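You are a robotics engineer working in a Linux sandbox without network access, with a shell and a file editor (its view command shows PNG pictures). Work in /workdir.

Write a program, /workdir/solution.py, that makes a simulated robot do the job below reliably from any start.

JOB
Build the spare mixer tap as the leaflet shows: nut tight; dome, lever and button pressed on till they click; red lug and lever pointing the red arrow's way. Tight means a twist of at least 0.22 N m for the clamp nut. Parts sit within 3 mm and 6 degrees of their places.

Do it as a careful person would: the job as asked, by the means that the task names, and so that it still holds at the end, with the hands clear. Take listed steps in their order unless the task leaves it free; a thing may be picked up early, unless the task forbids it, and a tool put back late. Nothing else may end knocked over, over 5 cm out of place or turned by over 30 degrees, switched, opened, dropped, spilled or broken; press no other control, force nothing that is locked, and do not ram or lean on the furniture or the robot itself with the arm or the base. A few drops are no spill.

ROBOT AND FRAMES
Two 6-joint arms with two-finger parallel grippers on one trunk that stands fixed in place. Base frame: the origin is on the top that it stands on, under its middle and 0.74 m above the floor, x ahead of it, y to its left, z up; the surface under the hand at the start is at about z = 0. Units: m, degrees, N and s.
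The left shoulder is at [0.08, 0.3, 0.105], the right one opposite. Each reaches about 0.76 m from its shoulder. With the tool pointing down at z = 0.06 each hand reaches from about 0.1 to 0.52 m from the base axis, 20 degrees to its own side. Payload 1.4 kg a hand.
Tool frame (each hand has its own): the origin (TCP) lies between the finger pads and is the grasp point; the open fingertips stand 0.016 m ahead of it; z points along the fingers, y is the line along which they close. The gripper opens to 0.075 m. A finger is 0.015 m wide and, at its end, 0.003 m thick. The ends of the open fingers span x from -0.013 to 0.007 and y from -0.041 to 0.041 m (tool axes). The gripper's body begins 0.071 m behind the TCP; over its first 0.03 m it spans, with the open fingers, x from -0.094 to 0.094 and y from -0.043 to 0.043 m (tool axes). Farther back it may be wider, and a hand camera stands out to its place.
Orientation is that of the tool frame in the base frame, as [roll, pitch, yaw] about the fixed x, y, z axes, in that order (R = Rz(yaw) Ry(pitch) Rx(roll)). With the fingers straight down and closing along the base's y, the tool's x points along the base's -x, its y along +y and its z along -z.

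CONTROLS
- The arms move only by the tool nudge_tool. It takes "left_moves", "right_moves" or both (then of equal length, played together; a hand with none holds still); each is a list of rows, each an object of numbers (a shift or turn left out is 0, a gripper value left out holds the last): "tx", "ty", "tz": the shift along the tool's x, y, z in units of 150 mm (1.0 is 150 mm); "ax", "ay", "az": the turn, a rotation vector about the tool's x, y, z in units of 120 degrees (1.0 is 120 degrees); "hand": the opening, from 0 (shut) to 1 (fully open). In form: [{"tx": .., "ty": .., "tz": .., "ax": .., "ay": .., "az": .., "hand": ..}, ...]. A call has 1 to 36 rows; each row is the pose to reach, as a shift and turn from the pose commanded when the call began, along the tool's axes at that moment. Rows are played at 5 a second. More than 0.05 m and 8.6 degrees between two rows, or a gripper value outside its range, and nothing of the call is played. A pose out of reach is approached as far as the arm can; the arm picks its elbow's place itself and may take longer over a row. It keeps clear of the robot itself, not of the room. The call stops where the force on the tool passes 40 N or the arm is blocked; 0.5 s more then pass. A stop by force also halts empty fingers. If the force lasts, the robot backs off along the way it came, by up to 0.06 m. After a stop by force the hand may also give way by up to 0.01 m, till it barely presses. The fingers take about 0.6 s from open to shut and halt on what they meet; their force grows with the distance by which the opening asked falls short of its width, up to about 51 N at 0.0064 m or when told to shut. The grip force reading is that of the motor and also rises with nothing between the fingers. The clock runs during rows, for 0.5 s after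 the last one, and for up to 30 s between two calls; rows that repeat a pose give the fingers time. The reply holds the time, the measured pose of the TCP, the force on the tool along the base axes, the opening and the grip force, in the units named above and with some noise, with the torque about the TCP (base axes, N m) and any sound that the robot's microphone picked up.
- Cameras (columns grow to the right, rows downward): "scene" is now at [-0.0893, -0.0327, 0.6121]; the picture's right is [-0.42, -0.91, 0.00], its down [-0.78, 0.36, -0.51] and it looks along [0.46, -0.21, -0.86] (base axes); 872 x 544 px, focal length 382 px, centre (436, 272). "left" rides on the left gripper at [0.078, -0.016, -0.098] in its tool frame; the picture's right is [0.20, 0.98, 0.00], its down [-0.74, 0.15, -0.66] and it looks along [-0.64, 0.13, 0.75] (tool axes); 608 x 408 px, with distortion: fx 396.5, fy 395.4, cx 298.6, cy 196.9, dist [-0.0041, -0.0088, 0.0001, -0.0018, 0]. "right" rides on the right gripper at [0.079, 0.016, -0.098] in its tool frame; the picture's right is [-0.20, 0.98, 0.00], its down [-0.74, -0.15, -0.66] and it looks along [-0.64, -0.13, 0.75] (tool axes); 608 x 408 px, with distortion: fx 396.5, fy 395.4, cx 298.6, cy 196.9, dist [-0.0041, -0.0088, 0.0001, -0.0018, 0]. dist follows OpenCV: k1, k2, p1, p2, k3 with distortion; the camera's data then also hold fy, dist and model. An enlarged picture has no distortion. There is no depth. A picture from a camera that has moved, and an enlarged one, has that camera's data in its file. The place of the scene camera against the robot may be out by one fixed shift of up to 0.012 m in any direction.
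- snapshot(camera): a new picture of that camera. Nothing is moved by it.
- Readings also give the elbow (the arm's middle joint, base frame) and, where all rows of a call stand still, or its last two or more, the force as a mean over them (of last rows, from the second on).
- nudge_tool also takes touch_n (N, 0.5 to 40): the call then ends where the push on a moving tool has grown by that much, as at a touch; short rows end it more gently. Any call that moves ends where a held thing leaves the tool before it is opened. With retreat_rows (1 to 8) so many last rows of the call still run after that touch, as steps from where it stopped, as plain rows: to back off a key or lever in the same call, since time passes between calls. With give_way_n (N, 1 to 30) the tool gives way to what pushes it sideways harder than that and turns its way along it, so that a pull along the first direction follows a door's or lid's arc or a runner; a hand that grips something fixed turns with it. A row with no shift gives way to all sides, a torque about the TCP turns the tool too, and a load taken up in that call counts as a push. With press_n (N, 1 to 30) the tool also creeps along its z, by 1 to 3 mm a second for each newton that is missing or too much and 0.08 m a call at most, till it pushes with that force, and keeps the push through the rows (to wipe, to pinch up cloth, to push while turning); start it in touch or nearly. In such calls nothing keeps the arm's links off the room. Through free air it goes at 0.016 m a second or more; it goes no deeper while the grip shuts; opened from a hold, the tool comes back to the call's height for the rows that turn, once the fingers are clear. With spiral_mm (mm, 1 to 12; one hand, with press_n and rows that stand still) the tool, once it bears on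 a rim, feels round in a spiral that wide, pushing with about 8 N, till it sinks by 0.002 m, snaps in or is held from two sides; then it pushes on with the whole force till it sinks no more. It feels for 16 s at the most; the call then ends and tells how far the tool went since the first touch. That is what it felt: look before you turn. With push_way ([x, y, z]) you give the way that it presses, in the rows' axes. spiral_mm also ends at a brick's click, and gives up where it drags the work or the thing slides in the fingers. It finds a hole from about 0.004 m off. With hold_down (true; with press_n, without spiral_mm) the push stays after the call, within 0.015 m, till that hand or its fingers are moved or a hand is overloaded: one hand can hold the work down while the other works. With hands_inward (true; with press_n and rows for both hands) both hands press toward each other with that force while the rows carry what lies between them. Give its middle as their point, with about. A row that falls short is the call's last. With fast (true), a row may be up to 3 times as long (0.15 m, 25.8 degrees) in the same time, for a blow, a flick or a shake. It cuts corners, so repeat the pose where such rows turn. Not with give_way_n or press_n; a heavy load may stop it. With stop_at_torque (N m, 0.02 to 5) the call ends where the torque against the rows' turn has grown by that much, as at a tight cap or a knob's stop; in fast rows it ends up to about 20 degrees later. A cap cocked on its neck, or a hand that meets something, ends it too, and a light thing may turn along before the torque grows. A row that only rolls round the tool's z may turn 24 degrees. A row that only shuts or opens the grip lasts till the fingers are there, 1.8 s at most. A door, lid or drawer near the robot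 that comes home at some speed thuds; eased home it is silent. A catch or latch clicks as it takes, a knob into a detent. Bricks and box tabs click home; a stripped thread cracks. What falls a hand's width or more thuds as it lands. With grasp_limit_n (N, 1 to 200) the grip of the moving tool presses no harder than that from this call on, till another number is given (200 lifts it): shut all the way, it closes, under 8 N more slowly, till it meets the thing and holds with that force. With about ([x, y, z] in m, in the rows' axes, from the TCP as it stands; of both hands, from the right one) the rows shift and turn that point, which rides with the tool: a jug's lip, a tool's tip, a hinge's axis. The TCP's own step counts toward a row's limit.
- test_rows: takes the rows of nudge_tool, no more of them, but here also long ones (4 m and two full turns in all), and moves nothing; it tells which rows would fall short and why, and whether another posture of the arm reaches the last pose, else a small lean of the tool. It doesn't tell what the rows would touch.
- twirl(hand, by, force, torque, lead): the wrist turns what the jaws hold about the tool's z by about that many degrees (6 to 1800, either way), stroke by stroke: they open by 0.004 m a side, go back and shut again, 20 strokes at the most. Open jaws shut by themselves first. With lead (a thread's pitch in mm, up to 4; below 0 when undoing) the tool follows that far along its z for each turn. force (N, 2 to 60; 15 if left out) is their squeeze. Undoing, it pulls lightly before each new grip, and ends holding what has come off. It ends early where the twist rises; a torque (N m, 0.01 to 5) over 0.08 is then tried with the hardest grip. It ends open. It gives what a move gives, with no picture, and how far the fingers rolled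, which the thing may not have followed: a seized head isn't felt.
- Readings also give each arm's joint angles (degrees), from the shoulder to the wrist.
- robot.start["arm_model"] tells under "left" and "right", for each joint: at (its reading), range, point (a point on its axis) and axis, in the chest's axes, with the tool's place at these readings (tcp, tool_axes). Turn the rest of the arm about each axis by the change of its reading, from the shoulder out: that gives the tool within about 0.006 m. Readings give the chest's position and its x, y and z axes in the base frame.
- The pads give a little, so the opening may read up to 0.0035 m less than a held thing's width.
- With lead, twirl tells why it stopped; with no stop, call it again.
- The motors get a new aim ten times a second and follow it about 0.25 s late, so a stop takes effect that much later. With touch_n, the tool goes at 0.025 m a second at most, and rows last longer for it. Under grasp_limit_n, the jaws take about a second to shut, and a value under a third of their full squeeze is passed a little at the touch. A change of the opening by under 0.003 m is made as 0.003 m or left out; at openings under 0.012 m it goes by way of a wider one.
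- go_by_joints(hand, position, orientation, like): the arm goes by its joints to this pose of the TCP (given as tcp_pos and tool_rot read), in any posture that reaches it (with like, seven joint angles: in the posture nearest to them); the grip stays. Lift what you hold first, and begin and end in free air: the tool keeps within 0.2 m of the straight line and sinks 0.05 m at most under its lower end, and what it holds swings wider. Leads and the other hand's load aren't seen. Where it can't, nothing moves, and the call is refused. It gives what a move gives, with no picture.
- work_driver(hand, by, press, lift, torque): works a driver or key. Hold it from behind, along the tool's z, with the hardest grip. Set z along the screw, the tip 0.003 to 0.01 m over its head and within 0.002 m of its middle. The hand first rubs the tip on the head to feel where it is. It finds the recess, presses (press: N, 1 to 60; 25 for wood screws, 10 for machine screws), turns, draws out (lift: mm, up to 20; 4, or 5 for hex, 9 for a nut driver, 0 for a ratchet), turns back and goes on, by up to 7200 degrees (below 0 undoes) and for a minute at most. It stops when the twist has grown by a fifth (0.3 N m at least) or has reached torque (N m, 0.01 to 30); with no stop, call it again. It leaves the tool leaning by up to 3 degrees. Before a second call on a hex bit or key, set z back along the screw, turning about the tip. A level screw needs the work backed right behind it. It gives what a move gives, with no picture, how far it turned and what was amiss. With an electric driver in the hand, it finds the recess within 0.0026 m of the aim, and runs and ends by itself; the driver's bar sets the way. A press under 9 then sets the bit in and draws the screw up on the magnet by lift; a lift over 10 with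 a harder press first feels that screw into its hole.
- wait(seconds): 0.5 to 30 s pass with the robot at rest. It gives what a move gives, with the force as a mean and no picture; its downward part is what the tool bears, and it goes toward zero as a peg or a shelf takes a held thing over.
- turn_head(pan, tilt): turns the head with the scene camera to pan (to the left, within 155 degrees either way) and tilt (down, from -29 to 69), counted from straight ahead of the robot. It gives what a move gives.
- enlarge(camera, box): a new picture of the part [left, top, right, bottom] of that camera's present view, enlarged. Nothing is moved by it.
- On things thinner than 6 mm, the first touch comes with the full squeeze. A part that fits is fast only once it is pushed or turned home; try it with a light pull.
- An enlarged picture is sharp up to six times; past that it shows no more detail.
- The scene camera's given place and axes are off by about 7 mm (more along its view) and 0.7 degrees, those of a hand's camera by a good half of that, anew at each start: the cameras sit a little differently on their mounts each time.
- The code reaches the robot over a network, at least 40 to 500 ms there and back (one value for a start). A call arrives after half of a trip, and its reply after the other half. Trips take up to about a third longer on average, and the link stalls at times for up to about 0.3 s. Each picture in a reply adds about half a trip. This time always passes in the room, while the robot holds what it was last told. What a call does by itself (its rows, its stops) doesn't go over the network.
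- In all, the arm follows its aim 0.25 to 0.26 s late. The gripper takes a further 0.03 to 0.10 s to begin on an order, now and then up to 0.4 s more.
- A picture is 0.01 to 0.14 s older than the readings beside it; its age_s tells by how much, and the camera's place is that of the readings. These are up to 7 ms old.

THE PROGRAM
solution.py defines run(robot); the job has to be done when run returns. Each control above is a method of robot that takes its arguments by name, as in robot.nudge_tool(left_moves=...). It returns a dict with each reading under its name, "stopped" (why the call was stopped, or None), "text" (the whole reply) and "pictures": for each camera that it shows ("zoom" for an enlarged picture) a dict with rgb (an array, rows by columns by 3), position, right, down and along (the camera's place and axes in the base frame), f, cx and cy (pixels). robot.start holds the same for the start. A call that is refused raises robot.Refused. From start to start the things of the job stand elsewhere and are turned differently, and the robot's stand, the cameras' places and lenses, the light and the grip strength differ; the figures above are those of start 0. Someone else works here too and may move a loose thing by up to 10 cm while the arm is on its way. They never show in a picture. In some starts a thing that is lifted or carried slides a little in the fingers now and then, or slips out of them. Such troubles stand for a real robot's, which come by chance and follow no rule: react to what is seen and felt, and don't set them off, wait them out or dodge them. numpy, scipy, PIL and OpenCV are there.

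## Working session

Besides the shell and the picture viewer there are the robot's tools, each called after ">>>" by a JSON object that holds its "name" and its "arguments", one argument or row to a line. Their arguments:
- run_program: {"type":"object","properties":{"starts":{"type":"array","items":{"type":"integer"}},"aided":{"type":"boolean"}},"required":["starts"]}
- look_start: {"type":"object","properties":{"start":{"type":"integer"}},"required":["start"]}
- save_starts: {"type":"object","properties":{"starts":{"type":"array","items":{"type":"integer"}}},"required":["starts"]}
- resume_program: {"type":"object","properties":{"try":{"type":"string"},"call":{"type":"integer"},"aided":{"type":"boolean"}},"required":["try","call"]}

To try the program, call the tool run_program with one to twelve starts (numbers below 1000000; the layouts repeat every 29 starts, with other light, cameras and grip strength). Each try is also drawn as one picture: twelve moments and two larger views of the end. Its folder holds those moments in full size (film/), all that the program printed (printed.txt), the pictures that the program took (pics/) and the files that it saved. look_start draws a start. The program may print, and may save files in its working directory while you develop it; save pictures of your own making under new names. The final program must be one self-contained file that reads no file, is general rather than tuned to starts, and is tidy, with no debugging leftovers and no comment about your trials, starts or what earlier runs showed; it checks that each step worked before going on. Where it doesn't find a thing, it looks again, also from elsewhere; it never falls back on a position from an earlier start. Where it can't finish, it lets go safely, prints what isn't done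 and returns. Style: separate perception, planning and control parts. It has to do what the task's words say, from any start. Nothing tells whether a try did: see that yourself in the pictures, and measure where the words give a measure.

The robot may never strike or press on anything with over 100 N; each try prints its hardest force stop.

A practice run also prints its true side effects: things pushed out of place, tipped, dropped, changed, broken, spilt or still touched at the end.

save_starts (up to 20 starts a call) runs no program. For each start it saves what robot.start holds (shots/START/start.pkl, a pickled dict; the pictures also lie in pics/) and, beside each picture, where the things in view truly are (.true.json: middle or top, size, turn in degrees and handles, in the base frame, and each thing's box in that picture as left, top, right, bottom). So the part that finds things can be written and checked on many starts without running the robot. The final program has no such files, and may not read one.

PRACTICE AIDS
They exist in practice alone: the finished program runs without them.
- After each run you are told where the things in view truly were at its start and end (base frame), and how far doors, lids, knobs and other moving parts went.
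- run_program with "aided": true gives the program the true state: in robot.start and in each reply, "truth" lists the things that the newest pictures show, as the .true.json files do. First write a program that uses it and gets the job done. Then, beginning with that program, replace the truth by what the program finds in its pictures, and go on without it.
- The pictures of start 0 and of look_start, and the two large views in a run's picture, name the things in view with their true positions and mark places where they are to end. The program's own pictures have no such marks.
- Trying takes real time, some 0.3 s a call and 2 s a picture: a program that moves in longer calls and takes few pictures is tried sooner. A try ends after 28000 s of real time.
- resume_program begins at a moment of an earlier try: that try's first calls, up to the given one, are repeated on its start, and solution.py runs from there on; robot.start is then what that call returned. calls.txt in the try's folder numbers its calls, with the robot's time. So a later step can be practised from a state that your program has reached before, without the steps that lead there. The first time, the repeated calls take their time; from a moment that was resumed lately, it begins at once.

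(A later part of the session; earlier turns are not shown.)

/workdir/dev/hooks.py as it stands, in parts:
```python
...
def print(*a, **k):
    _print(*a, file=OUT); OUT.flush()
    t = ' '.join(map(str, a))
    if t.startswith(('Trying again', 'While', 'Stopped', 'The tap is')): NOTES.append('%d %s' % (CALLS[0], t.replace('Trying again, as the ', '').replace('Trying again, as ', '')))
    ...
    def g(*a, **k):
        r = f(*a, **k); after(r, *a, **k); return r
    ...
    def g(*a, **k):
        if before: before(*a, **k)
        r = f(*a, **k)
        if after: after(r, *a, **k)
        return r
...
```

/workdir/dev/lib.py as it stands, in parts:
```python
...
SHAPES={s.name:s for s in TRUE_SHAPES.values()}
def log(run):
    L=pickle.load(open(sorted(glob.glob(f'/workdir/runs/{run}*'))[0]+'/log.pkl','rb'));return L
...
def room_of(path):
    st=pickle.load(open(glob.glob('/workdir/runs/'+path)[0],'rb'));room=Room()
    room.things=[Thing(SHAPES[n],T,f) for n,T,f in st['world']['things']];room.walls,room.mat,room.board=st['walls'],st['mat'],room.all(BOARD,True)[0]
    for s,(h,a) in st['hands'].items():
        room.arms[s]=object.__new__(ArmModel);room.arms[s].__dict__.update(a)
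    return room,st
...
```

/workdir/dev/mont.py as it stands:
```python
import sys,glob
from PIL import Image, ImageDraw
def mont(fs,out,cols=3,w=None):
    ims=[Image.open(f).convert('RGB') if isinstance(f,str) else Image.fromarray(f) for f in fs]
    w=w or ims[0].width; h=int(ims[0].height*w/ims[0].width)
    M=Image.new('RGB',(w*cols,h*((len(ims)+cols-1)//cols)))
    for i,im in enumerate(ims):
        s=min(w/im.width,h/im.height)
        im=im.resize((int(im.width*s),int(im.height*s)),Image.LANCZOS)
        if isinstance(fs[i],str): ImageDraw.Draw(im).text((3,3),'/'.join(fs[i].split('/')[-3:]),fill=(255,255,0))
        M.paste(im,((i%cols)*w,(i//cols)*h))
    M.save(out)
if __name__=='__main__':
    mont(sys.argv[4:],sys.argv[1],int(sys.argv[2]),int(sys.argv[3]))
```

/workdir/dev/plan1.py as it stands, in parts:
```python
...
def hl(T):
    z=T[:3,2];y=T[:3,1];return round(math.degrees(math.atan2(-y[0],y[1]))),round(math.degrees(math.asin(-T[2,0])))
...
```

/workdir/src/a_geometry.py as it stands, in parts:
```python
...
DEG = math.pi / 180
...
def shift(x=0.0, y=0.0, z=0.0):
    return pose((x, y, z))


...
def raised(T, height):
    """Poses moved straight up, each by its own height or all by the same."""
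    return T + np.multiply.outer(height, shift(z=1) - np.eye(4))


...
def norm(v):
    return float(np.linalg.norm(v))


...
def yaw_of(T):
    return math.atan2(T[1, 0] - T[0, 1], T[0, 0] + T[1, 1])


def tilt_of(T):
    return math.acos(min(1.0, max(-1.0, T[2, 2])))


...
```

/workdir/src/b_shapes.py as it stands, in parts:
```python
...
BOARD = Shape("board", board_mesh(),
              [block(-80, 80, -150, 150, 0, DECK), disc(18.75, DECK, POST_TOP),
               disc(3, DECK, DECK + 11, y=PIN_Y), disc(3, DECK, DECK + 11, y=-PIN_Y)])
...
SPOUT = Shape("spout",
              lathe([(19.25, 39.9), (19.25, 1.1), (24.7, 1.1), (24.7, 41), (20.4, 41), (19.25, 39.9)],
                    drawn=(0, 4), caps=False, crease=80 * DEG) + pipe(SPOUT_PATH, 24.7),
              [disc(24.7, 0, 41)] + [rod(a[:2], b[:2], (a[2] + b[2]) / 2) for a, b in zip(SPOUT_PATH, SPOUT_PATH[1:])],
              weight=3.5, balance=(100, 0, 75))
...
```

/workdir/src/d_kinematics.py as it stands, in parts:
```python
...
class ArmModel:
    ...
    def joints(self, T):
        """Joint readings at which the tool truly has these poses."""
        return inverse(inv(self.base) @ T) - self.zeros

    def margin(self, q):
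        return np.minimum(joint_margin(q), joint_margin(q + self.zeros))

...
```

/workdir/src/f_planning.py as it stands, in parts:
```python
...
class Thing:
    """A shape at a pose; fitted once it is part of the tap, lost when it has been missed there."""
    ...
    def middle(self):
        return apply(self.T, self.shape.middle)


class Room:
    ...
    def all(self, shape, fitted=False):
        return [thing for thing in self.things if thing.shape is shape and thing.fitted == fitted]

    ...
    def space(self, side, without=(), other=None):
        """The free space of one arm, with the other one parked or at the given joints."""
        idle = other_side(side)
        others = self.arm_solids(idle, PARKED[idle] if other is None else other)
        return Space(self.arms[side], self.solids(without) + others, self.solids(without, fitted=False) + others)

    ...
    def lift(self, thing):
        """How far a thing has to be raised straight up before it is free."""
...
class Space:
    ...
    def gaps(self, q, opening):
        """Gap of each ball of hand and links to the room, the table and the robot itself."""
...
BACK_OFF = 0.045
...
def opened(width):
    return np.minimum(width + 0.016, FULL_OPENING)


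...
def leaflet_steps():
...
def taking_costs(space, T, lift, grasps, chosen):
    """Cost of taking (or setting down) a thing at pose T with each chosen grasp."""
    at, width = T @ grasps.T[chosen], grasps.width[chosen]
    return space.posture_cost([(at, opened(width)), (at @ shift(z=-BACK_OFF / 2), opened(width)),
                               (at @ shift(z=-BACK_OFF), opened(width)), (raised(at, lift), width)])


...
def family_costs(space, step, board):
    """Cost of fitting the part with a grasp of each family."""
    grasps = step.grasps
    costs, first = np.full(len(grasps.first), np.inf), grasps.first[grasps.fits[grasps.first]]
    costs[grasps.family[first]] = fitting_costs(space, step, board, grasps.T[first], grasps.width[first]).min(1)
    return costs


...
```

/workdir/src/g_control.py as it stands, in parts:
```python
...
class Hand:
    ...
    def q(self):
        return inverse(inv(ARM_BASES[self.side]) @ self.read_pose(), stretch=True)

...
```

>>> {"name": "run_program", "arguments": {
  "starts": [29,51,33,35,37,39,40,41,45,42,55,48],
  "aided": true
}}

```text
start 29: the program ran to its end; ended at 765 s after 381 calls; force stops 0; side effects: none; picture: runs/020_start29/film.png
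truly, at the start (base frame, m): mixer tap body middle [0.318, -0.182, 0.064], turned -88.0 degrees; deck gasket middle [0.238, 0.066, 0.016], turned -3.0 degrees; deck plate middle [0.242, 0.158, 0.02], turned -3.0 degrees; swivel spout middle [0.42, -0.645, 0.023], turned 26.0 degrees; bearing ring middle [0.244, -0.691, 0.004], turned -87.0 degrees; tap cartridge middle [0.639, -0.425, 0.026], turned -30.0 degrees; clamp nut middle [0.324, -0.392, 0.009], turned 35.0 degrees; dome cover middle [0.253, -0.532, 0.013], turned -77.0 degrees; steel lever middle [0.117, -0.549, 0.017], turned -99.0 degrees; lever button middle [0.159, -0.207, 0.005], turned -44.0 degrees; spout stand middle [0.453, -0.495, 0.029], turned -90.0 degrees; leaflet middle [0.539, -0.115, 0.133], turned -94.0 degrees; plate rest middle [0.24, 0.112, 0.007], turned -93.0 degrees
truly, at the end (base frame, m): mixer tap body middle [0.318, -0.182, 0.064], turned -88.0 degrees; deck gasket middle [0.318, -0.181, 0.043], turned -88.0 degrees; deck plate middle [0.318, -0.182, 0.051], turned 92.0 degrees; bearing ring middle [0.134, -0.377, 0.004], turned -10.0 degrees; swivel spout middle [0.546, -0.521, 0.03], turned -54.0 degrees; bearing ring middle [0.319, -0.182, 0.06], turned 77.0 degrees; tap cartridge middle [0.639, -0.425, 0.026], turned -30.0 degrees; clamp nut middle [0.324, -0.392, 0.009], turned 35.0 degrees; dome cover middle [0.253, -0.532, 0.013], turned -77.0 degrees; steel lever middle [0.117, -0.549, 0.017], turned -99.0 degrees; lever button middle [0.159, -0.207, 0.005], turned -44.0 degrees
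done 3 134 feel bear True | 145 spout is not where it was. | 166 spout slipped out of the fingers. | 244 spout was not found. | 308 spout is not where it was. | 357 spout cannot be taken where it lies. | 360 spout cannot be taken where it lies. | 363 spout cannot be taken where it lies. | 366 spout cannot be taken where it lies. | 369 spout cannot be taken where it lies. | 372 spout cannot be taken where it lies. | 375 spout cannot be taken where it lies. | 378 spout cannot be taken where it lies. | 38

start 51: the program ran to its end; ended at 761 s after 464 calls; force stops 0; side effects: none; picture: runs/020_start51/film.png
truly, at the start (base frame, m): mixer tap body middle [0.282, 0.014, 0.064], turned -38.0 degrees; deck gasket middle [0.269, 0.286, 0.016], turned -12.0 degrees; deck plate middle [0.288, 0.376, 0.02], turned -12.0 degrees; bearing ring middle [0.337, -0.217, 0.004], turned -140.0 degrees; swivel spout middle [0.475, -0.234, 0.024], turned -81.0 degrees; bearing ring middle [0.34, -0.451, 0.004], turned 64.0 degrees; tap cartridge middle [0.332, -0.31, 0.026], turned 3.0 degrees; clamp nut middle [0.15, -0.306, 0.009], turned 100.0 degrees; dome cover middle [0.534, -0.32, 0.013], turned -142.0 degrees; steel lever middle [0.218, -0.431, 0.017], turned 166.0 degrees; lever button middle [0.177, -0.22, 0.005], turned -152.0 degrees; plate rest middle [0.278, 0.331, 0.007], turned -102.0 degrees; leaflet middle [0.591, 0.148, 0.133], turned -88.0 degrees; spout stand middle [0.445, -0.284, 0.029], turned -89.0 degrees
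truly, at the end (base frame, m): mixer tap body middle [0.282, 0.014, 0.064], turned -38.0 degrees; deck gasket middle [0.282, 0.014, 0.043], turned -38.0 degrees; deck plate middle [0.282, 0.014, 0.051], turned -38.0 degrees; bearing ring middle [0.282, 0.013, 0.11], turned -86.0 degrees; swivel spout middle [0.23, -0.055, 0.125], turned -37.0 degrees; bearing ring middle [0.283, 0.014, 0.06], turned -146.0 degrees; tap cartridge middle [0.281, 0.013, 0.131], turned -38.0 degrees; dome cover middle [0.282, 0.014, 0.127], turned -68.0 degrees; steel lever middle [0.267, -0.006, 0.159], turned -38.0 degrees; lever button middle [0.282, 0.014, 0.169], turned -149.0 degrees
done 10 464 The tap is built.

start 33: the program ran to its end; ended at 809 s after 427 calls; force stops 0; side effects: none; picture: runs/020_start33/film.png
truly, at the start (base frame, m): mixer tap body middle [0.31, 0.16, 0.064], turned -90.0 degrees; deck gasket middle [0.334, 0.416, 0.016], turned 4.0 degrees; deck plate middle [0.328, 0.508, 0.02], turned 4.0 degrees; bearing ring middle [0.559, -0.167, 0.004], turned -162.0 degrees; swivel spout middle [0.432, -0.342, 0.021], turned 14.0 degrees; bearing ring middle [0.127, 0.059, 0.004], turned -69.0 degrees; tap cartridge middle [0.163, 0.155, 0.026], turned -81.0 degrees; clamp nut middle [0.6, -0.045, 0.009], turned -143.0 degrees; dome cover middle [0.454, 0.035, 0.013], turned 0.0 degrees; steel lever middle [0.168, -0.124, 0.017], turned 177.0 degrees; lever button middle [0.354, -0.101, 0.005], turned 177.0 degrees; spout stand middle [0.433, -0.199, 0.029], turned -98.0 degrees; plate rest middle [0.331, 0.462, 0.007], turned -86.0 degrees; leaflet middle [0.604, 0.22, 0.133], turned -90.0 degrees
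truly, at the end (base frame, m): mixer tap body middle [0.31, 0.16, 0.064], turned -90.0 degrees; deck gasket middle [0.311, 0.161, 0.043], turned -90.0 degrees; deck plate middle [0.31, 0.161, 0.051], turned -90.0 degrees; bearing ring middle [0.31, 0.16, 0.11], turned -146.0 degrees; swivel spout middle [0.224, 0.16, 0.125], turned -90.0 degrees; bearing ring middle [0.31, 0.16, 0.06], turned -99.0 degrees; tap cartridge middle [0.308, 0.16, 0.131], turned -91.0 degrees; clamp nut middle [0.31, 0.16, 0.126], turned -169.0 degrees; dome cover middle [0.31, 0.16, 0.127], turned 30.0 degrees; steel lever middle [0.285, 0.16, 0.159], turned -90.0 degrees; lever button middle [0.31, 0.16, 0.169], turned -163.0 degrees
done 10 211 feel bear True | 427 The tap is built.

start 35: the program ran to its end; ended at 824 s after 506 calls; force stops 0; side effects: none; picture: runs/020_start35/film.png
truly, at the start (base frame, m): mixer tap body middle [0.321, -0.16, 0.064], turned 88.0 degrees; deck gasket middle [0.34, 0.098, 0.016], turned 4.0 degrees; deck plate middle [0.335, 0.189, 0.02], turned 4.0 degrees; bearing ring middle [0.165, -0.342, 0.004], turned 61.0 degrees; swivel spout middle [0.484, -0.604, 0.029], turned 66.0 degrees; bearing ring middle [0.575, -0.434, 0.004], turned -80.0 degrees; tap cartridge middle [0.168, -0.141, 0.026], turned 106.0 degrees; clamp nut middle [0.46, -0.31, 0.009], turned 59.0 degrees; dome cover middle [0.094, -0.512, 0.013], turned -161.0 degrees; steel lever middle [0.25, -0.561, 0.017], turned -150.0 degrees; lever button middle [0.268, -0.432, 0.005], turned 179.0 degrees; plate rest middle [0.337, 0.143, 0.007], turned -86.0 degrees; spout stand middle [0.453, -0.495, 0.029], turned -90.0 degrees
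truly, at the end (base frame, m): mixer tap body middle [0.321, -0.16, 0.064], turned 88.0 degrees; deck gasket middle [0.321, -0.159, 0.043], turned -92.0 degrees; deck plate middle [0.322, -0.16, 0.051], turned -92.0 degrees; bearing ring middle [0.321, -0.16, 0.11], turned -61.0 degrees; swivel spout middle [0.407, -0.164, 0.125], turned 87.0 degrees; bearing ring middle [0.321, -0.16, 0.06], turned 32.0 degrees; clamp nut middle [0.321, -0.16, 0.126], turned 73.0 degrees; dome cover middle [0.321, -0.16, 0.127], turned -83.0 degrees; steel lever middle [0.346, -0.161, 0.159], turned 88.0 degrees; lever button middle [0.321, -0.16, 0.169], turned -132.0 degrees
done 10 408 lever could not be lined up. | 445 feel leve False | 449 feel leve True | 506 The tap is built.

start 37: the program ran to its end; ended at 819 s after 520 calls; force stops 0; side effects: none; picture: runs/020_start37/film.png
truly, at the start (base frame, m): mixer tap body middle [0.269, 0.002, 0.064], turned -90.0 degrees; deck gasket middle [0.254, 0.299, 0.016], turned -4.0 degrees; deck plate middle [0.261, 0.39, 0.02], turned -4.0 degrees; bearing ring middle [0.164, -0.242, 0.004], turned -78.0 degrees; swivel spout middle [0.378, -0.304, 0.077], turned 0.0 degrees; bearing ring middle [0.131, 0.029, 0.004], turned 117.0 degrees; tap cartridge middle [0.214, -0.335, 0.026], turned -75.0 degrees; clamp nut middle [0.4, -0.06, 0.009], turned 10.0 degrees; dome cover middle [0.605, -0.237, 0.013], turned -48.0 degrees; steel lever middle [0.282, -0.337, 0.017], turned -15.0 degrees; lever button middle [0.219, -0.194, 0.005], turned -28.0 degrees; spout stand middle [0.378, -0.298, 0.029], turned -90.0 degrees; plate rest middle [0.257, 0.345, 0.007], turned -94.0 degrees; leaflet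 middle [0.554, 0.07, 0.133], turned -90.0 degrees
truly, at the end (base frame, m): mixer tap body middle [0.269, 0.002, 0.064], turned -90.0 degrees; deck gasket middle [0.268, 0.002, 0.043], turned -90.0 degrees; deck plate middle [0.269, 0.002, 0.051], turned -90.0 degrees; bearing ring middle [0.269, 0.001, 0.11], turned -85.0 degrees; swivel spout middle [0.182, 0.0, 0.125], turned -89.0 degrees; bearing ring middle [0.269, 0.002, 0.06], turned 158.0 degrees; clamp nut middle [0.269, 0.002, 0.126], turned 15.0 degrees; dome cover middle [0.269, 0.002, 0.127], turned 11.0 degrees; steel lever middle [0.244, 0.002, 0.159], turned -90.0 degrees; lever button middle [0.269, 0.002, 0.169], turned -10.0 degrees
done 10 129 feel deck True | 520 The tap is built.

start 39: the program ran to its end; ended at 1073 s after 750 calls; force stops 0; side effects: none; picture: runs/020_start39/film.png
truly, at the start (base frame, m): mixer tap body middle [0.297, 0.086, 0.064], turned -154.0 degrees; deck gasket middle [0.259, 0.386, 0.016], turned 12.0 degrees; deck plate middle [0.241, 0.476, 0.02], turned 12.0 degrees; bearing ring middle [0.333, -0.216, 0.004], turned 105.0 degrees; swivel spout middle [0.348, -0.149, 0.031], turned 72.0 degrees; bearing ring middle [0.175, -0.297, 0.004], turned 69.0 degrees; tap cartridge middle [0.064, -0.154, 0.026], turned -130.0 degrees; clamp nut middle [0.126, -0.136, 0.009], turned -8.0 degrees; dome cover middle [0.312, -0.348, 0.013], turned 57.0 degrees; steel lever middle [0.598, -0.138, 0.017], turned 150.0 degrees; lever button middle [0.345, -0.101, 0.005], turned -145.0 degrees; spout stand middle [0.435, -0.19, 0.029], turned -92.0 degrees; leaflet middle [0.586, 0.217, 0.133], turned -90.0 degrees; plate rest middle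 [0.25, 0.431, 0.007], turned -78.0 degrees
truly, at the end (base frame, m): mixer tap body middle [0.297, 0.086, 0.064], turned -154.0 degrees; deck gasket middle [0.297, 0.086, 0.043], turned -155.0 degrees; deck plate middle [0.296, 0.086, 0.051], turned 26.0 degrees; bearing ring middle [0.297, 0.086, 0.06], turned 129.0 degrees; swivel spout middle [0.26, 0.164, 0.125], turned -155.0 degrees; bearing ring middle [0.297, 0.086, 0.11], turned 0.0 degrees; clamp nut middle [0.297, 0.086, 0.126], turned 78.0 degrees; dome cover middle [0.297, 0.086, 0.127], turned 123.0 degrees; steel lever middle [0.287, 0.109, 0.159], turned -156.0 degrees; lever button middle [0.297, 0.086, 0.169], turned -140.0 degrees
done 10 93 deck plate slipped out of the fingers. | 123 deck plate is not where it was. | 149 deck plate is not where it was. | 175 deck plate is not where it was. | 201 deck plate is not where it was. | 227 deck plate is not where it was. | 260 deck plate and the tap do not show together. | 273 deck plate cannot be fitted as it is held. | 387 spout could not be lined up. | 641 feel leve False | 647 feel leve False | 648 lever did not slide on. | 750 The tap is built.

start 40: the program ran to its end; ended at 1202 s after 609 calls; force stops 0; side effects: mixer lever is still touched; picture: runs/020_start40/film.png
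truly, at the start (base frame, m): mixer tap body middle [0.186, 0.009, 0.064], turned 87.0 degrees; deck gasket middle [0.314, 0.301, 0.016], turned 27.0 degrees; deck plate middle [0.272, 0.383, 0.02], turned 27.0 degrees; bearing ring middle [0.409, -0.116, 0.004], turned 86.0 degrees; swivel spout middle [0.437, -0.305, 0.077], turned -2.0 degrees; bearing ring middle [0.331, -0.422, 0.004], turned -54.0 degrees; tap cartridge middle [0.643, -0.175, 0.026], turned -142.0 degrees; clamp nut middle [0.393, -0.013, 0.009], turned -4.0 degrees; dome cover middle [0.327, -0.326, 0.013], turned -78.0 degrees; steel lever middle [0.219, -0.345, 0.017], turned -59.0 degrees; lever button middle [0.246, -0.233, 0.005], turned -20.0 degrees; spout stand middle [0.437, -0.298, 0.029], turned -92.0 degrees; plate rest middle [0.293, 0.342, 0.007], turned -63.0 degrees; leaflet middle [0.605, 0.083, 0.133], turned -91.0 degrees
truly, at the end (base frame, m): mixer tap body middle [0.186, 0.009, 0.064], turned 87.0 degrees; deck gasket middle [0.186, 0.01, 0.043], turned -93.0 degrees; deck plate middle [0.185, 0.009, 0.051], turned -94.0 degrees; bearing ring middle [0.185, 0.009, 0.06], turned 132.0 degrees; swivel spout middle [0.271, -0.001, 0.125], turned 83.0 degrees; bearing ring middle [0.186, 0.009, 0.11], turned 20.0 degrees; tap cartridge middle [0.188, 0.009, 0.131], turned 86.0 degrees; clamp nut middle [0.186, 0.009, 0.126], turned -30.0 degrees; dome cover middle [0.186, 0.009, 0.127], turned -12.0 degrees; steel lever middle [0.207, 0.009, 0.181], turned 86.0 degrees; lever button middle [0.246, -0.233, 0.005], turned -20.0 degrees; plate rest middle [0.293, 0.342, 0.007], turned -63.0 degrees; spout stand middle [0.433, -0.3, 0.029], turned -89.0 degrees; leaflet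 middle [0.605, 0.083, 0.133], turned -91.0 degrees
done 8 270 clamp nut does not sit right. | 299 clamp nut does not sit right. | 330 clamp nut does not sit right. | 360 clamp nut does not sit right. | 530 feel leve False | 536 feel leve False | 537 lever did not slide on. | 575 feel leve False | 581 feel leve False | 582 lever did not slide on. | EXC  time limit')
                                        ^^^^^^^^^^^^^^^^^^^^^^^^^^^^^^^^^^^^
RuntimeError: dev time limit

start 41: the program ran to its end; ended at 797 s after 473 calls; force stops 0; side effects: none; picture: runs/020_start41/film.png
truly, at the start (base frame, m): mixer tap body middle [0.25, -0.042, 0.064], turned -94.0 degrees; deck gasket middle [0.248, 0.207, 0.016], turned 0.0 degrees; deck plate middle [0.248, 0.299, 0.02], turned 0.0 degrees; bearing ring middle [0.172, -0.301, 0.004], turned 51.0 degrees; swivel spout middle [0.41, -0.39, 0.024], turned -89.0 degrees; bearing ring middle [0.036, -0.098, 0.004], turned -6.0 degrees; tap cartridge middle [0.397, -0.033, 0.026], turned 128.0 degrees; clamp nut middle [0.387, -0.157, 0.009], turned -141.0 degrees; steel lever middle [0.188, -0.539, 0.017], turned -68.0 degrees; lever button middle [0.51, -0.236, 0.005], turned -150.0 degrees; spout stand middle [0.377, -0.38, 0.029], turned -74.0 degrees; plate rest middle [0.248, 0.253, 0.007], turned -90.0 degrees; leaflet middle [0.551, 0.008, 0.133], turned -91.0 degrees
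truly, at the end (base frame, m): mixer tap body middle [0.25, -0.042, 0.064], turned -94.0 degrees; deck gasket middle [0.25, -0.041, 0.043], turned -94.0 degrees; deck plate middle [0.25, -0.041, 0.051], turned -94.0 degrees; bearing ring middle [0.25, -0.041, 0.11], turned -15.0 degrees; swivel spout middle [0.164, -0.034, 0.125], turned -95.0 degrees; bearing ring middle [0.251, -0.042, 0.06], turned -93.0 degrees; tap cartridge middle [0.249, -0.042, 0.131], turned -95.0 degrees; clamp nut middle [0.25, -0.042, 0.126], turned -131.0 degrees; dome cover middle [0.25, -0.042, 0.127], turned -67.0 degrees; steel lever middle [0.226, -0.04, 0.159], turned -94.0 degrees; lever button middle [0.25, -0.042, 0.169], turned -153.0 degrees
done 10 60 gasket slipped out of the fingers. | 473 The tap is built.

start 45: the program ran to its end; ended at 911 s after 519 calls; force stops 0; side effects: none; picture: runs/020_start45/film.png
truly, at the start (base frame, m): mixer tap body middle [0.254, 0.195, 0.064], turned -144.0 degrees; deck gasket middle [0.537, 0.3, 0.016], turned -36.0 degrees; deck plate middle [0.59, 0.375, 0.02], turned -36.0 degrees; bearing ring middle [0.134, -0.102, 0.004], turned 83.0 degrees; swivel spout middle [0.461, 0.133, 0.023], turned 133.0 degrees; bearing ring middle [0.305, 0.019, 0.004], turned -64.0 degrees; tap cartridge middle [0.351, -0.21, 0.026], turned 0.0 degrees; clamp nut middle [0.058, 0.093, 0.009], turned 106.0 degrees; dome cover middle [0.235, -0.058, 0.013], turned -163.0 degrees; steel lever middle [-0.021, -0.114, 0.017], turned -136.0 degrees; lever button middle [0.342, -0.298, 0.005], turned -167.0 degrees; spout stand middle [0.253, -0.175, 0.029], turned -135.0 degrees; plate rest middle [0.563, 0.337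, 0.007], turned -126.0 degrees; leaflet middle [0.618, -0.024, 0.133], turned -135.0 degrees
truly, at the end (base frame, m): mixer tap body middle [0.254, 0.195, 0.064], turned -144.0 degrees; deck gasket middle [0.254, 0.196, 0.043], turned 37.0 degrees; deck plate middle [0.254, 0.196, 0.051], turned 36.0 degrees; bearing ring middle [0.255, 0.195, 0.06], turned -171.0 degrees; swivel spout middle [0.205, 0.266, 0.125], turned -145.0 degrees; bearing ring middle [0.254, 0.195, 0.11], turned -72.0 degrees; tap cartridge middle [0.253, 0.196, 0.131], turned -144.0 degrees; dome cover middle [0.254, 0.195, 0.127], turned -127.0 degrees; steel lever middle [0.24, 0.215, 0.159], turned -145.0 degrees; lever button middle [0.254, 0.195, 0.169], turned -71.0 degrees
done 10 100 feel deck True | 124 feel bear True | 188 bearing ring is not where it was. | 217 feel bear False | 266 feel cart True | 519 The tap is built.

start 42: the program ran to its end; ended at 260 s after 173 calls; force stops 0; side effects: none; picture: runs/020_start42/film.png
truly, at the start (base frame, m): mixer tap body middle [0.312, 0.227, 0.064], turned -88.0 degrees; deck gasket middle [0.294, 0.481, 0.016], turned -11.0 degrees; deck plate middle [0.311, 0.571, 0.02], turned -11.0 degrees; bearing ring middle [0.44, 0.188, 0.004], turned -11.0 degrees; swivel spout middle [0.528, -0.077, 0.027], turned -108.0 degrees; bearing ring middle [0.181, 0.022, 0.004], turned -149.0 degrees; tap cartridge middle [0.159, -0.185, 0.026], turned -63.0 degrees; clamp nut middle [0.14, 0.133, 0.009], turned -136.0 degrees; dome cover middle [0.307, -0.002, 0.013], turned -86.0 degrees; steel lever middle [0.134, -0.065, 0.017], turned -67.0 degrees; lever button middle [0.616, -0.078, 0.005],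 turned -101.0 degrees; leaflet middle [0.604, 0.27, 0.133], turned -90.0 degrees; spout stand middle [0.527, -0.106, 0.029], turned -69.0 degrees; plate rest middle [0.303, 0.526, 0.007], turned -101.0 degrees
truly, at the end (base frame, m): mixer tap body middle [0.312, 0.227, 0.064], turned -88.0 degrees; deck gasket middle [0.311, 0.227, 0.043], turned -88.0 degrees; deck plate middle [0.311, 0.227, 0.051], turned -88.0 degrees; bearing ring middle [0.44, 0.188, 0.004], turned -11.0 degrees; swivel spout middle [0.528, -0.077, 0.027], turned -108.0 degrees; bearing ring middle [0.312, 0.226, 0.06], turned -147.0 degrees; tap cartridge middle [0.159, -0.185, 0.026], turned -63.0 degrees; clamp nut middle [0.14, 0.133, 0.009], turned -136.0 degrees; dome cover middle [0.307, -0.002, 0.013], turned -86.0 degrees; steel lever middle [0.134, -0.065, 0.017], turned -67.0 degrees; lever button middle [0.616, -0.078, 0.005], turned -101.0 degrees
done 3 125 spout cannot be taken where it lies. | 129 spout cannot be taken where it lies. | 133 spout cannot be taken where it lies. | 137 spout cannot be taken where it lies. | 141 spout cannot be taken where it lies. | 145 spout cannot be taken where it lies. | 149 spout cannot be taken where it lies. | 153 spout cannot be taken where it lies. | 157 spout cannot be taken where it lies. | 161 spout cannot be taken where it lies. | 165 spout cannot be taken where it lies. | 169 spout cannot be taken w

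start 55: the program ran to its end; ended at 1204 s after 684 calls; force stops 0; side effects: mixer lever is still touched; picture: runs/020_start55/film.png
truly, at the start (base frame, m): mixer tap body middle [0.268, 0.072, 0.064], turned -87.0 degrees; deck gasket middle [0.281, 0.328, 0.016], turned 28.0 degrees; deck plate middle [0.237, 0.409, 0.02], turned 28.0 degrees; bearing ring middle [0.106, -0.003, 0.004], turned 156.0 degrees; swivel spout middle [0.439, -0.302, 0.031], turned -168.0 degrees; bearing ring middle [0.194, -0.211, 0.004], turned 159.0 degrees; tap cartridge middle [0.392, 0.09, 0.026], turned 132.0 degrees; clamp nut middle [0.08, -0.093, 0.009], turned 143.0 degrees; dome cover middle [0.246, -0.368, 0.013], turned 125.0 degrees; steel lever middle [0.14, -0.408, 0.017], turned 88.0 degrees; lever button middle [0.272, -0.274, 0.005], turned -125.0 degrees; spout stand middle [0.42, -0.252, 0.029], turned -110.0 degrees; plate rest middle [0.259, 0.369, 0.007], turned -62.0 degrees; leaflet middle [0.539, 0.134, 0.133], turned -87.0 degrees
truly, at the end (base frame, m): mixer tap body middle [0.268, 0.072, 0.064], turned -87.0 degrees; deck gasket middle [0.268, 0.073, 0.043], turned -87.0 degrees; deck plate middle [0.269, 0.073, 0.051], turned -87.0 degrees; bearing ring middle [0.268, 0.073, 0.06], turned -43.0 degrees; swivel spout middle [0.182, 0.071, 0.125], turned -89.0 degrees; bearing ring middle [0.268, 0.073, 0.11], turned -169.0 degrees; tap cartridge middle [0.266, 0.072, 0.131], turned -90.0 degrees; dome cover middle [0.268, 0.072, 0.127], turned -112.0 degrees; steel lever middle [0.369, -0.242, 0.126], turned -172.0 degrees; lever button middle [0.272, -0.274, 0.005], turned -125.0 degrees; spout stand middle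 [0.42, -0.252, 0.029], turned -110.0 degrees; leaflet middle [0.539, 0.134, 0.133], turned -87.0 degrees
done 8 114 left arm was stopped: out of reach. | 234 feel deck True | 524 lever was not found. | 590 lever was not found. | 670 lever was not found. | EXC  time limit')
                                        ^^^^^^^^^^^^^^^^^^^^^^^^^^^^^^^^^^^^
RuntimeError: dev time limit

start 48: the program ran to its end; ended at 838 s after 519 calls; force stops 0; side effects: none; picture: runs/020_start48/film.png
truly, at the start (base frame, m): mixer tap body middle [0.344, 0.004, 0.064], turned -72.0 degrees; deck gasket middle [0.269, 0.254, 0.016], turned -5.0 degrees; deck plate middle [0.277, 0.345, 0.02], turned -5.0 degrees; bearing ring middle [0.322, -0.233, 0.004], turned -137.0 degrees; swivel spout middle [0.318, -0.455, 0.023], turned -8.0 degrees; bearing ring middle [0.289, -0.325, 0.004], turned 9.0 degrees; tap cartridge middle [0.235, -0.253, 0.026], turned 125.0 degrees; clamp nut middle [0.17, -0.334, 0.009], turned 145.0 degrees; dome cover middle [0.145, -0.202, 0.013], turned 124.0 degrees; steel lever middle [0.144, -0.042, 0.017], turned 177.0 degrees; lever button middle [0.175, -0.404, 0.005], turned 65.0 degrees; plate rest middle [0.273, 0.299, 0.007], turned -95.0 degrees; leaflet middle [0.594, 0.059, 0.133], turned -89.0 degrees; flat screen middle [0.305, -0.975, 0.011], turned -90.0 degrees; spout stand middle [0.453, -0.295, 0.029], turned -90.0 degrees
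truly, at the end (base frame, m): mixer tap body middle [0.343, 0.004, 0.064], turned -72.0 degrees; deck gasket middle [0.343, 0.005, 0.043], turned -72.0 degrees; deck plate middle [0.343, 0.005, 0.051], turned -72.0 degrees; bearing ring middle [0.344, 0.005, 0.06], turned -95.0 degrees; swivel spout middle [0.262, -0.024, 0.125], turned -71.0 degrees; bearing ring middle [0.343, 0.004, 0.11], turned 71.0 degrees; tap cartridge middle [0.341, 0.004, 0.131], turned -72.0 degrees; clamp nut middle [0.343, 0.004, 0.126], turned 155.0 degrees; dome cover middle [0.343, 0.004, 0.127], turned -157.0 degrees; steel lever middle [0.319, -0.003, 0.159], turned -71.0 degrees; lever button middle [0.343, 0.005, 0.169], turned -128.0 degrees
done 10 105 deck plate cannot be fitted as it is held. | 205 feel spou True | 448 feel leve True | 519 The tap is built.
```

```bash
cd /workdir; grep -n "spout" runs/020_start42/out.txt | head -8 | cut -c1-200; cd dev; cat > why4.py <<'E'
from lib import *
from plan1 import hl
steps=leaflet_steps()
def world(room,W):
    room.things=[Thing(SHAPES[a],T,f) for a,T,f in W['things']];room.board=room.all(BOARD,True)[0]
def explain(room,th,step):
    print(th.shape.name,th.T[:3,3]*1e3,yaw_of(th.T)/DEG,tilt_of(th.T)/DEG,'near',[(t.shape.name,(t.middle()*1e3).round(),round(yaw_of(t.T)/DEG)) for t in room.things if t is not th and norm(t.middle()-th.middle())<.2])
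    for side in room.arms:
        sp=room.space(side,[th]);g=step.grasps;c=taking_costs(sp,th.T,room.lift(th),g,slice(None))
        at=th.T@g.T;q=sp.arm.joints(at);m=sp.arm.margin(q);ok=m>0;fc=family_costs(sp,step,room.board.T)
        print(' ',side,'take',c.min(),np.isfinite(c).sum(),'fit',fc.min(),np.isfinite(fc).sum(),'reach',ok.sum())
        if ok.any():
            G=sp.gaps(q[ok],opened(g.width[ok]));q2=sp.arm.joints((at@shift(z=-BACK_OFF))[ok]);m2=sp.arm.margin(q2);G2=sp.gaps(np.nan_to_num(q2),opened(g.width[ok]));m3=sp.arm.margin(sp.arm.joints(raised(at[ok],room.lift(th))))
            k=np.argsort(-np.minimum(G.min(1),G2.min(1)))[:5]
            for j in k:print('     ',np.flatnonzero(ok)[j],hl(at[ok][j]),'m %.1f %.1f %.1f'%(m[ok][j]/DEG,m2[j]/DEG,m3[j]/DEG),'gap %.1f ball %d, %.1f ball %d'%(G[j].min()*1e3,G[j].argmin(),G2[j].min()*1e3,G2[j].argmin()),(q[ok][j]/DEG).round(),c[ok][j])
def at_call(run,n):
    L=log(run);room,st=room_of(run+'/state_*gasket*');world(room,[e for e in L if e['n']<=n and 'world' in e][-1]['world']);return room,L
if __name__=='__main__':
    room,st=room_of('020_start42/state_*spout*');explain(room,room.all(SPOUT)[0],steps[3])
    room,L=at_call('020_start29',359);print([t.shape.name for t in room.things])
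    if room.all(SPOUT):explain(room,room.all(SPOUT)[0],steps[3])
E
python why4.py; grep -n "spout\|Trying" ../runs/020_start29/out.txt | sed -n 1,60p | cut -c1-180
```

```text
6:[10 10s] front spout stand 0.75 299 [491.85 -34.86  -0.79] -69 0 [ 9.08  4.16 -0.79 -0.23 -0.23 -1.75]
10:[14 10s] front spout 0.93 326 [ 613.67 -110.76   23.29] 161 32 [-12.91   1.46  10.99   0.91  -2.78  -3.1 ]
133:== [125 190s] spout [ 618.72 -111.3    18.37] left inf 0 None
134:Trying again, as the spout cannot be taken where it lies.
136:   forget spout [ 618.72 -111.3    18.37]
137:[129 190s] front spout 0.91 323 [ 613.48 -110.72   23.32] 162 32 [ 13.64  -6.05   5.32  -2.85 -15.08  -3.22]
139:== [129 190s] spout [ 619.09 -111.32   17.87] left inf 0 None
140:Trying again, as the spout cannot be taken where it lies.
spout [ 618.7247 -111.2987   18.3694] 161.45440108415724 32.44119537306983 near [('spout stand', array([ 519., -109.,   28.]), -69), ('button', array([607., -80.,   5.]), 0)]
  left take inf 0 fit 0.7530273050198898 114 reach 43
      172 (-18, 37) m 20.8 29.4 12.8 gap -1.0 ball 22, 0.7 ball 2 [-40.  59. -47.  43.  13. -23.] inf
      55 (-23, 30) m 2.0 5.6 -515.7 gap -6.1 ball 22, 6.7 ball 0 [-49.  70. -66.  60.  37. -12.] inf
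      183 (-11, 14) m 27.7 35.5 22.9 gap -8.0 ball 1, -1.8 ball 6 [-27.  59. -40.  34. -33. -40.] inf
      176 (-16, 36) m 35.2 43.6 30.3 gap -8.9 ball 14, -3.7 ball 4 [-37.  52. -32.  31.   0. -30.] inf
      59 (-20, 35) m 22.1 26.6 14.4 gap -9.0 ball 8, 1.6 ball 0 [-45.  58. -46.  47.  25. -18.] inf
  right take inf 0 fit 0.5101327825623699 62 reach 77
      172 (-18, 37) m 52.8 46.6 47.8 gap -1.0 ball 22, 0.7 ball 2 [ 30.  37. -10.  32. -24.  46.] inf
      171 (-18, 22) m 31.8 24.8 26.1 gap -1.4 ball 22, 8.5 ball 2 [ 27.  47. -30.  53. -12.  46.] inf
      57 (-20, 7) m 35.0 28.0 29.7 gap -3.3 ball 4, 11.0 ball 0 [ 21.  43. -22.  50.  10.  47.] inf
      278 (-18, 22) m 28.7 22.0 21.9 gap -4.6 ball 22, 27.5 ball 4 [ 25.  52. -39.  56. -11.  44.] inf
      166 (-20, 7) m 31.4 24.5 25.7 gap -5.5 ball 22, 21.4 ball 0 [ 19.  48. -31.  53.  10.  45.] inf
['board', 'leaflet', 'spout stand', 'plate rest', 'deck plate', 'gasket', 'clamp nut', 'cartridge', 'button', 'lever', 'dome', 'bearing ring', 'bearing ring', 'spout']
spout [463.1064  78.4608   2.0424] -54.95062540464856 7.2932025231948305 near [('leaflet', array([ 541., -112.,  131.]), -5)]
  left take inf 0 fit 0.4741414466908084 81 reach 92
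      130 (-21, 45) m 55.3 53.0 55.4 gap -17.5 ball 2, 16.4 ball 23 [-42.  32.   1.  11.  33.   8.] inf
      26 (-21, 33) m 27.4 28.9 1.1 gap -18.4 ball 5, 12.6 ball 23 [-42.  49. -41.  52.  33.  -1.] inf
      131 (-21, 56) m 45.8 37.5 51.4 gap -18.4 ball 3, 14.8 ball 22 [-42.  28.  19. -21.  30.  16.] inf
      30 (-7, 45) m 37.2 34.2 37.3 gap -18.5 ball 3, 7.9 ball 23 [-46.  40. -12.  16.  51.   5.] inf
      24 (-33, 45) m 60.3 65.4 49.8 gap -18.7 ball 25, 8.2 ball 1 [-37.  32.  -8.  20.  14.  10.] inf
  right take inf 0 fit 0.4473976154094937 113 reach 69
      130 (-21, 45) m 51.5 48.9 51.5 gap -17.5 ball 2, 16.4 ball 23 [ 43.  30.   3.   9. -35.  59.] inf
      181 (159, -45) m 3.4 7.6 3.4 gap -17.5 ball 25, 16.0 ball 0 [  50.   38.    5.    4.  -40. -115.] inf
      287 (159, -20) m 3.6 4.6 3.6 gap -18.0 ball 4, 9.1 ball 0 [  44.   34.   -2.   25.   -9. -114.] inf
      286 (159, -33) m 5.8 8.3 5.8 gap -18.2 ball 3, 14.3 ball 0 [  49.   36.    3.   14.  -25. -112.] inf
      26 (-21, 33) m 59.0 57.4 48.5 gap -18.4 ball 5, 12.6 ball 23 [ 36.  31.  -8.  25. -17.  57.] inf
6:[10 11s] front spout stand 0.79 314 [ 455.75 -412.33   -0.3 ] -90 0 [ 2.75 -1.33 -0.3  -0.27  0.09 -0.07]
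10:[14 11s] front spout 0.78 228 [ 371.13 -539.88   18.03] -64 31 [-5.29  9.05  5.73  0.93 -0.18 -3.68]
138:== [143 256s] spout [ 376.22 -546.31   12.02] right 1.0 24 None
140:[145 262s] front spout 0.38 35 [ 382.97 -545.29   12.77] -65 29 [ 6.75  1.02  0.76 -1.58 -0.89 -1.97]
141:Trying again, as the spout is not where it was.
144:   forget spout [ 376.22 -546.31   12.02]
146:[151 267s] front spout 0.80 235 [ 371.06 -539.83   18.05] -63 31 [-5.36  9.1   5.75  0.98 -0.31 -3.64]
148:== [157 280s] spout [ 376.23 -546.36   11.94] right 1.1 30 None
150:[159 286s] front spout 0.75 65 [ 376.25 -546.48   13.03] -65 29 [ 0.02 -0.11  1.09 -1.97 -0.42 -1.53]
155:Trying again, as the spout slipped out of the fingers.
159:   forget spout [ 419.2  -434.87  117.66]
160:[174 306s] front spout 0.36 89 [ 504.11 -440.44   28.97] -15 93 [16.26 -2.01  3.97  1.51 -1.01 -1.8 ]
161:[175 306s] front spout 0.41 101 [ 504.98 -440.95   29.19] -16 93 [-6.87 12.48  4.19  1.59 -0.32 -1.78]
162:[176 306s] front spout 0.21 58 [ 530.22 -489.77   16.6 ] 143 1 [ 13.69 -14.72   2.6   -1.04  -0.1    0.69]
163:[177 306s] front spout 0.27 74 [ 553.05 -536.42   15.75] -37 34 [ 6.48 -5.44  3.45 -1.61  5.98  1.82]
164:[180 317s] front spout 0.32 75 [ 580.17 -561.73    8.28] 147 1 [-8.44 -5.81 -5.72  1.15 -0.31 -3.36]
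165:[181 317s] front spout 0.28 90 [ 576.93 -558.01   13.24] 130 18 [-3.23  2.14 -4.76  3.7  -4.4  -3.79]
166:[182 317s] front spout 0.22 59 [ 524.27 -477.88    9.15] 142 3 [-13.25  12.16  -4.85  -1.71   2.14  -0.78]
167:[183 317s] front spout 0.31 84 [ 556.22 -535.4    14.15] -38 35 [ 9.65 -4.42  1.85 -0.38  5.7   0.77]
168:[186 327s] front spout 0.42 64 [ 508.12 -488.46   21.08] 147 93 [-10.78   2.22  -3.92  -1.11   0.82   3.33]
169:[187 327s] front spout 0.28 30 [ 118.53 -307.61   25.95] -27 89 [-6.4  -2.9   0.95 -2.66  0.87  1.05]
170:[188 327s] front spout 0.24 39 [ 123.63 -339.74   17.87] 124 19 [-9.97 -0.82 -0.13 -3.47  2.98  3.09]
171:[191 336s] ontap spout 0.24 65 [  0.01  -0.05  63.34  -0.75  -0.02 133.87]
172:   truth swivel spout [0.546, -0.521, 0.03] -54.0 94 [-0.012, 0.071]
173:== survey [191 336s] lack ['spout', 'bearing ring'] 238
182:[206 381s] front spout 0.17 38 [ 566.48 -496.7    14.83] 155 16 [ 0.82  7.27 -3.17  2.26  0.64 -1.85]
185:[210 389s] front spout 0.07 12 [596.93 106.03  18.5 ] -98 17 [ 4.98  5.66  0.5  -0.29 -0.05 -0.47]
186:[211 389s] front spout 0.06 12 [615.26 218.96  28.83] -134 92 [ 8.   -8.36  3.83  0.29  0.76  2.53]
187:[212 389s] front spout 0.08 23 [591.62  22.27  17.94] -99 2 [13.68  0.14  3.94 -1.26  1.07 -1.78]
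188:[213 389s] front spout 0.22 36 [ 603.02 -219.96   -3.79] 103 30 [  2.81 -18.38 -16.09  -0.54   1.93  -2.72]
194:[223 424s] front spout 0.29 65 [ 571.87 -539.09    1.22] 130 31 [ -0.49  22.27 -11.08   1.74  -3.02  -4.  ]
195:[224 424s] front spout 0.28 61 [ 527.91 -487.74   12.26] 135 17 [10.76  3.41 -5.74  4.33 -3.54  0.94]
196:[225 424s] front spout 0.36 87 [ 492.42 -453.67    6.36] -42 17 [ -7.42  11.17 -11.64  -0.62   0.64   3.15]
197:[226 424s] front spout 0.19 48 [ 616.3  -583.32   14.89] 119 55 [-5.29 -2.18 -5.11  4.88 -2.28 -0.84]
204:[236 467s] front spout 0.24 36 [  72.14 -525.84   13.53] 60 5 [ 0.07  3.78 -0.47  0.74  4.76  0.19]
205:[237 467s] front spout 0.21 53 [ 131.78 -469.06   15.84] -131 32 [10.76  3.51  3.54  2.86  0.48 -2.47]
206:[238 467s] front spout 0.15 54 [ 210.   -541.02   13.75] 125 50 [14.19  5.04 -6.25  1.39 -1.93  0.81]
207:[239 467s] front spout 0.37 49 [ 193.95 -538.92   15.16] 79 1 [-2.11 -7.78  1.16  0.67  0.38 -3.5 ]
212:== survey [244 495s] lack ['spout', 'bearing ring'] 78
213:Trying again, as the spout was not found.
215:[248 495s] front spout 0.30 74 [ 503.26 -439.73   29.42] -15 93 [15.41 -4.31  4.42  1.14 -0.73 -1.82]
216:[249 495s] front spout 0.36 87 [ 505.02 -440.9    29.41] -15 94 [-6.83 12.53  4.41  1.46 -1.39 -2.  ]
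217:[250 495s] front spout 0.19 51 [ 527.94 -490.48   16.45] 145 4 [ 11.42 -15.44   2.45  -3.14   2.48   2.07]
218:[251 495s] front spout 0.28 76 [ 552.52 -534.38   17.28] -36 34 [ 5.95 -3.4   4.98  0.06  4.89  1.8 ]
219:[254 506s] front spout 0.33 85 [ 590.53 -595.61   22.36] 154 98 [ 0.97  1.61 -2.64 -6.7   1.6  -3.24]
220:[255 506s] front spout 0.35 79 [ 505.21 -438.42   26.36] -19 91 [ 5.36  6.01  1.36 -0.14  2.87 -1.87]
221:[256 506s] front spout 0.17 44 [ 558.11 -510.23   17.43] 136 1 [24.82 -2.94  3.43  1.18 -0.86  0.52]
222:[257 506s] front spout 0.33 87 [ 557.43 -534.06   13.94] -39 34 [10.87 -3.07  1.64 -1.26  6.04 -0.42]
223:[260 516s] front spout 0.43 64 [ 507.96 -488.17   21.47] 148 94 [-10.95   2.52  -3.53  -1.17   1.75   3.62]
224:[261 516s] front spout 0.32 38 [ 136.   -317.06   26.76] -43 87 [-2.1  -1.75  1.76 -2.19  5.01 -3.85]
225:[262 516s] front spout 0.24 42 [ 125.35 -333.03   16.26] 118 14 [-8.26  5.89 -1.74  2.07  3.69 -2.33]
226:[265 525s] ontap spout 0.25 66 [  0.01  -0.06  63.46  -0.53   0.13 128.29]
227:   truth swivel spout [0.546, -0.521, 0.03] -54.0 94 [-0.012, 0.071]
228:== survey [265 525s] lack ['spout', 'bearing ring'] 240
230:[268 531s] front spout 0.25 16 [ -14.83 -632.88   13.42] 87 1 [ 0.17  9.97 -0.58  0.45 -1.15 -2.67]
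231:[269 531s] front spout 0.16 29 [ -11.71 -775.07   14.16] 89 27 [ 3.29  3.09  1.86  3.28  1.36 -0.97]
232:[270 531s] front spout 0.30 74 [ 377.7  -535.15   12.81] 8 28 [22.97  4.57  0.51  0.62 -2.4   0.87]
233:[271 531s] front spout 0.14 24 [ -12.68 -788.41   12.91] 88 31 [ 2.32  1.75  0.61 -0.49  1.12 -2.02]
242:[287 583s] front spout 0.37 43 [ 535.51 -447.73   20.77] 156 92 [-1.86  2.22 -4.23  0.12 -0.71 -0.7 ]
243:[288 583s] front spout 0.56 111 [ 497.76 -449.97   11.72] -30 40 [-8.16  5.45 -0.58  2.72  9.69  0.71]
```

```bash
cd /workdir; sed -n 138,158p runs/020_start29/out.txt | cut -c1-170; cd dev; cat > show.py <<'E'
"""show.py out cols width run:name ... ; name = call number (fit picture if there is one, else raw with r prefix)"""
import sys,glob,cv2
from mont import mont
ims=[]
for a in sys.argv[4:]:
    run,ns=a.split(':')
    for n in ns.split(','):
        d=glob.glob(f'/workdir/runs/{run}')[0]
        f=sorted(glob.glob(f'{d}/pics/{int(n[1:])+1:03d}_*.png')) if n[0]=='r' else sorted(glob.glob(f'{d}/film/*'))[int(n[1:]):] if n[0]=='f' else sorted(glob.glob(f'{d}/fit_{n.zfill(3)}*'))
        ims.append(cv2.imread(f[0])[:,:,::-1].copy())
mont(ims,sys.argv[1],int(sys.argv[2]),int(sys.argv[3]))
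E
python show.py /tmp/m.png 3 520 020_start29:145,159,175,r173,288 020_start42:14
```

```text
== [143 256s] spout [ 376.22 -546.31   12.02] right 1.0 24 None
   [144 262s] travel miss [ 1.06 -0.44  2.44 -0.33 -0.55 -0.15] F [-0.7  2.   0.5] M [-0.04  0.01  0.01] op 42.9 0.0
[145 262s] front spout 0.38 35 [ 382.97 -545.29   12.77] -65 29 [ 6.75  1.02  0.76 -1.58 -0.89 -1.97]
Trying again, as the spout is not where it was.
   [147 267s] travel miss [ 0.63 -0.53 -0.12 -0.15 -0.05  0.09] F [-0.7  0.1  0.3] M [-0.01  0.01  0.03] op 42.9 0.0
[149 267s] front board 0.95 482 [ 319.02 -178.55   -0.06] -178 0 [ 0.05 -0.09 -0.06 -0.   -0.02 -0.  ]
   forget spout [ 376.22 -546.31   12.02]
   forget bearing ring [ 242.84 -693.47    0.  ]
[151 267s] front spout 0.80 235 [ 371.06 -539.83   18.05] -63 31 [-5.36  9.1   5.75  0.98 -0.31 -3.64]
== survey [157 280s] lack ['bearing ring'] 267
== [157 280s] spout [ 376.23 -546.36   11.94] right 1.1 30 None
   [158 286s] travel miss [-0.03 -0.81  3.57 -0.43 -0.07  0.27] F [-1.   2.4  0. ] M [-0.02 -0.01  0.  ] op 42.9 0.1
[159 286s] front spout 0.75 65 [ 376.25 -546.48   13.03] -65 29 [ 0.02 -0.11  1.09 -1.97 -0.42 -1.53]
   [161 289s] settled miss [ 0.71  0.37  0.94 -0.05  0.26 -0.32] F [ 0.4  0.2 -0.4] M [ 0.   -0.01 -0.01] op 42.9 0.1
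   [163 292s] settled miss [ 0.1   0.97  0.34 -0.14  0.22 -0.21] F [-0.7  0.7  0.1] M [ 0.04 -0.02 -0.03] op 42.9 0.0
   [164 293s] fingers miss [ 0.94  1.05  1.34  0.11 -0.31 -0.08] F [-0.3 -1.6  0. ] M [ 0.14 -0.01 -0.06] op 24.7 51.4
  [166 297.6] stopped in row 6 (right hand): the held thing left the tool; the commanded pose is now the measured one stopped in row 6 (right hand): the held thing left t
Trying again, as the spout slipped out of the fingers.
   [168 300s] fingers miss [ 0.   -0.3   0.6  -0.08 -0.06  0.  ] F [-0.4  0.5 -0.2] M [-0.03  0.02 -0.02] op 16.0 0.1
   [170 306s] travel miss [-0.99  0.86  0.06 -0.2   0.08  0.08] F [0.5 1.4 1.9] M [0.   0.05 0.02] op 16.0 0.0
[172 306s] front board 0.96 487 [ 318.98 -178.49    0.03] -178 0 [ 0.01 -0.04  0.03  0.   -0.02  0.  ]Traceback (most recent call last):
  File "/workdir/dev/show.py", line 10, in <module>
    ims.append(cv2.imread(f[0])[:,:,::-1].copy())
                          ~^^^
IndexError: list index out of range
```

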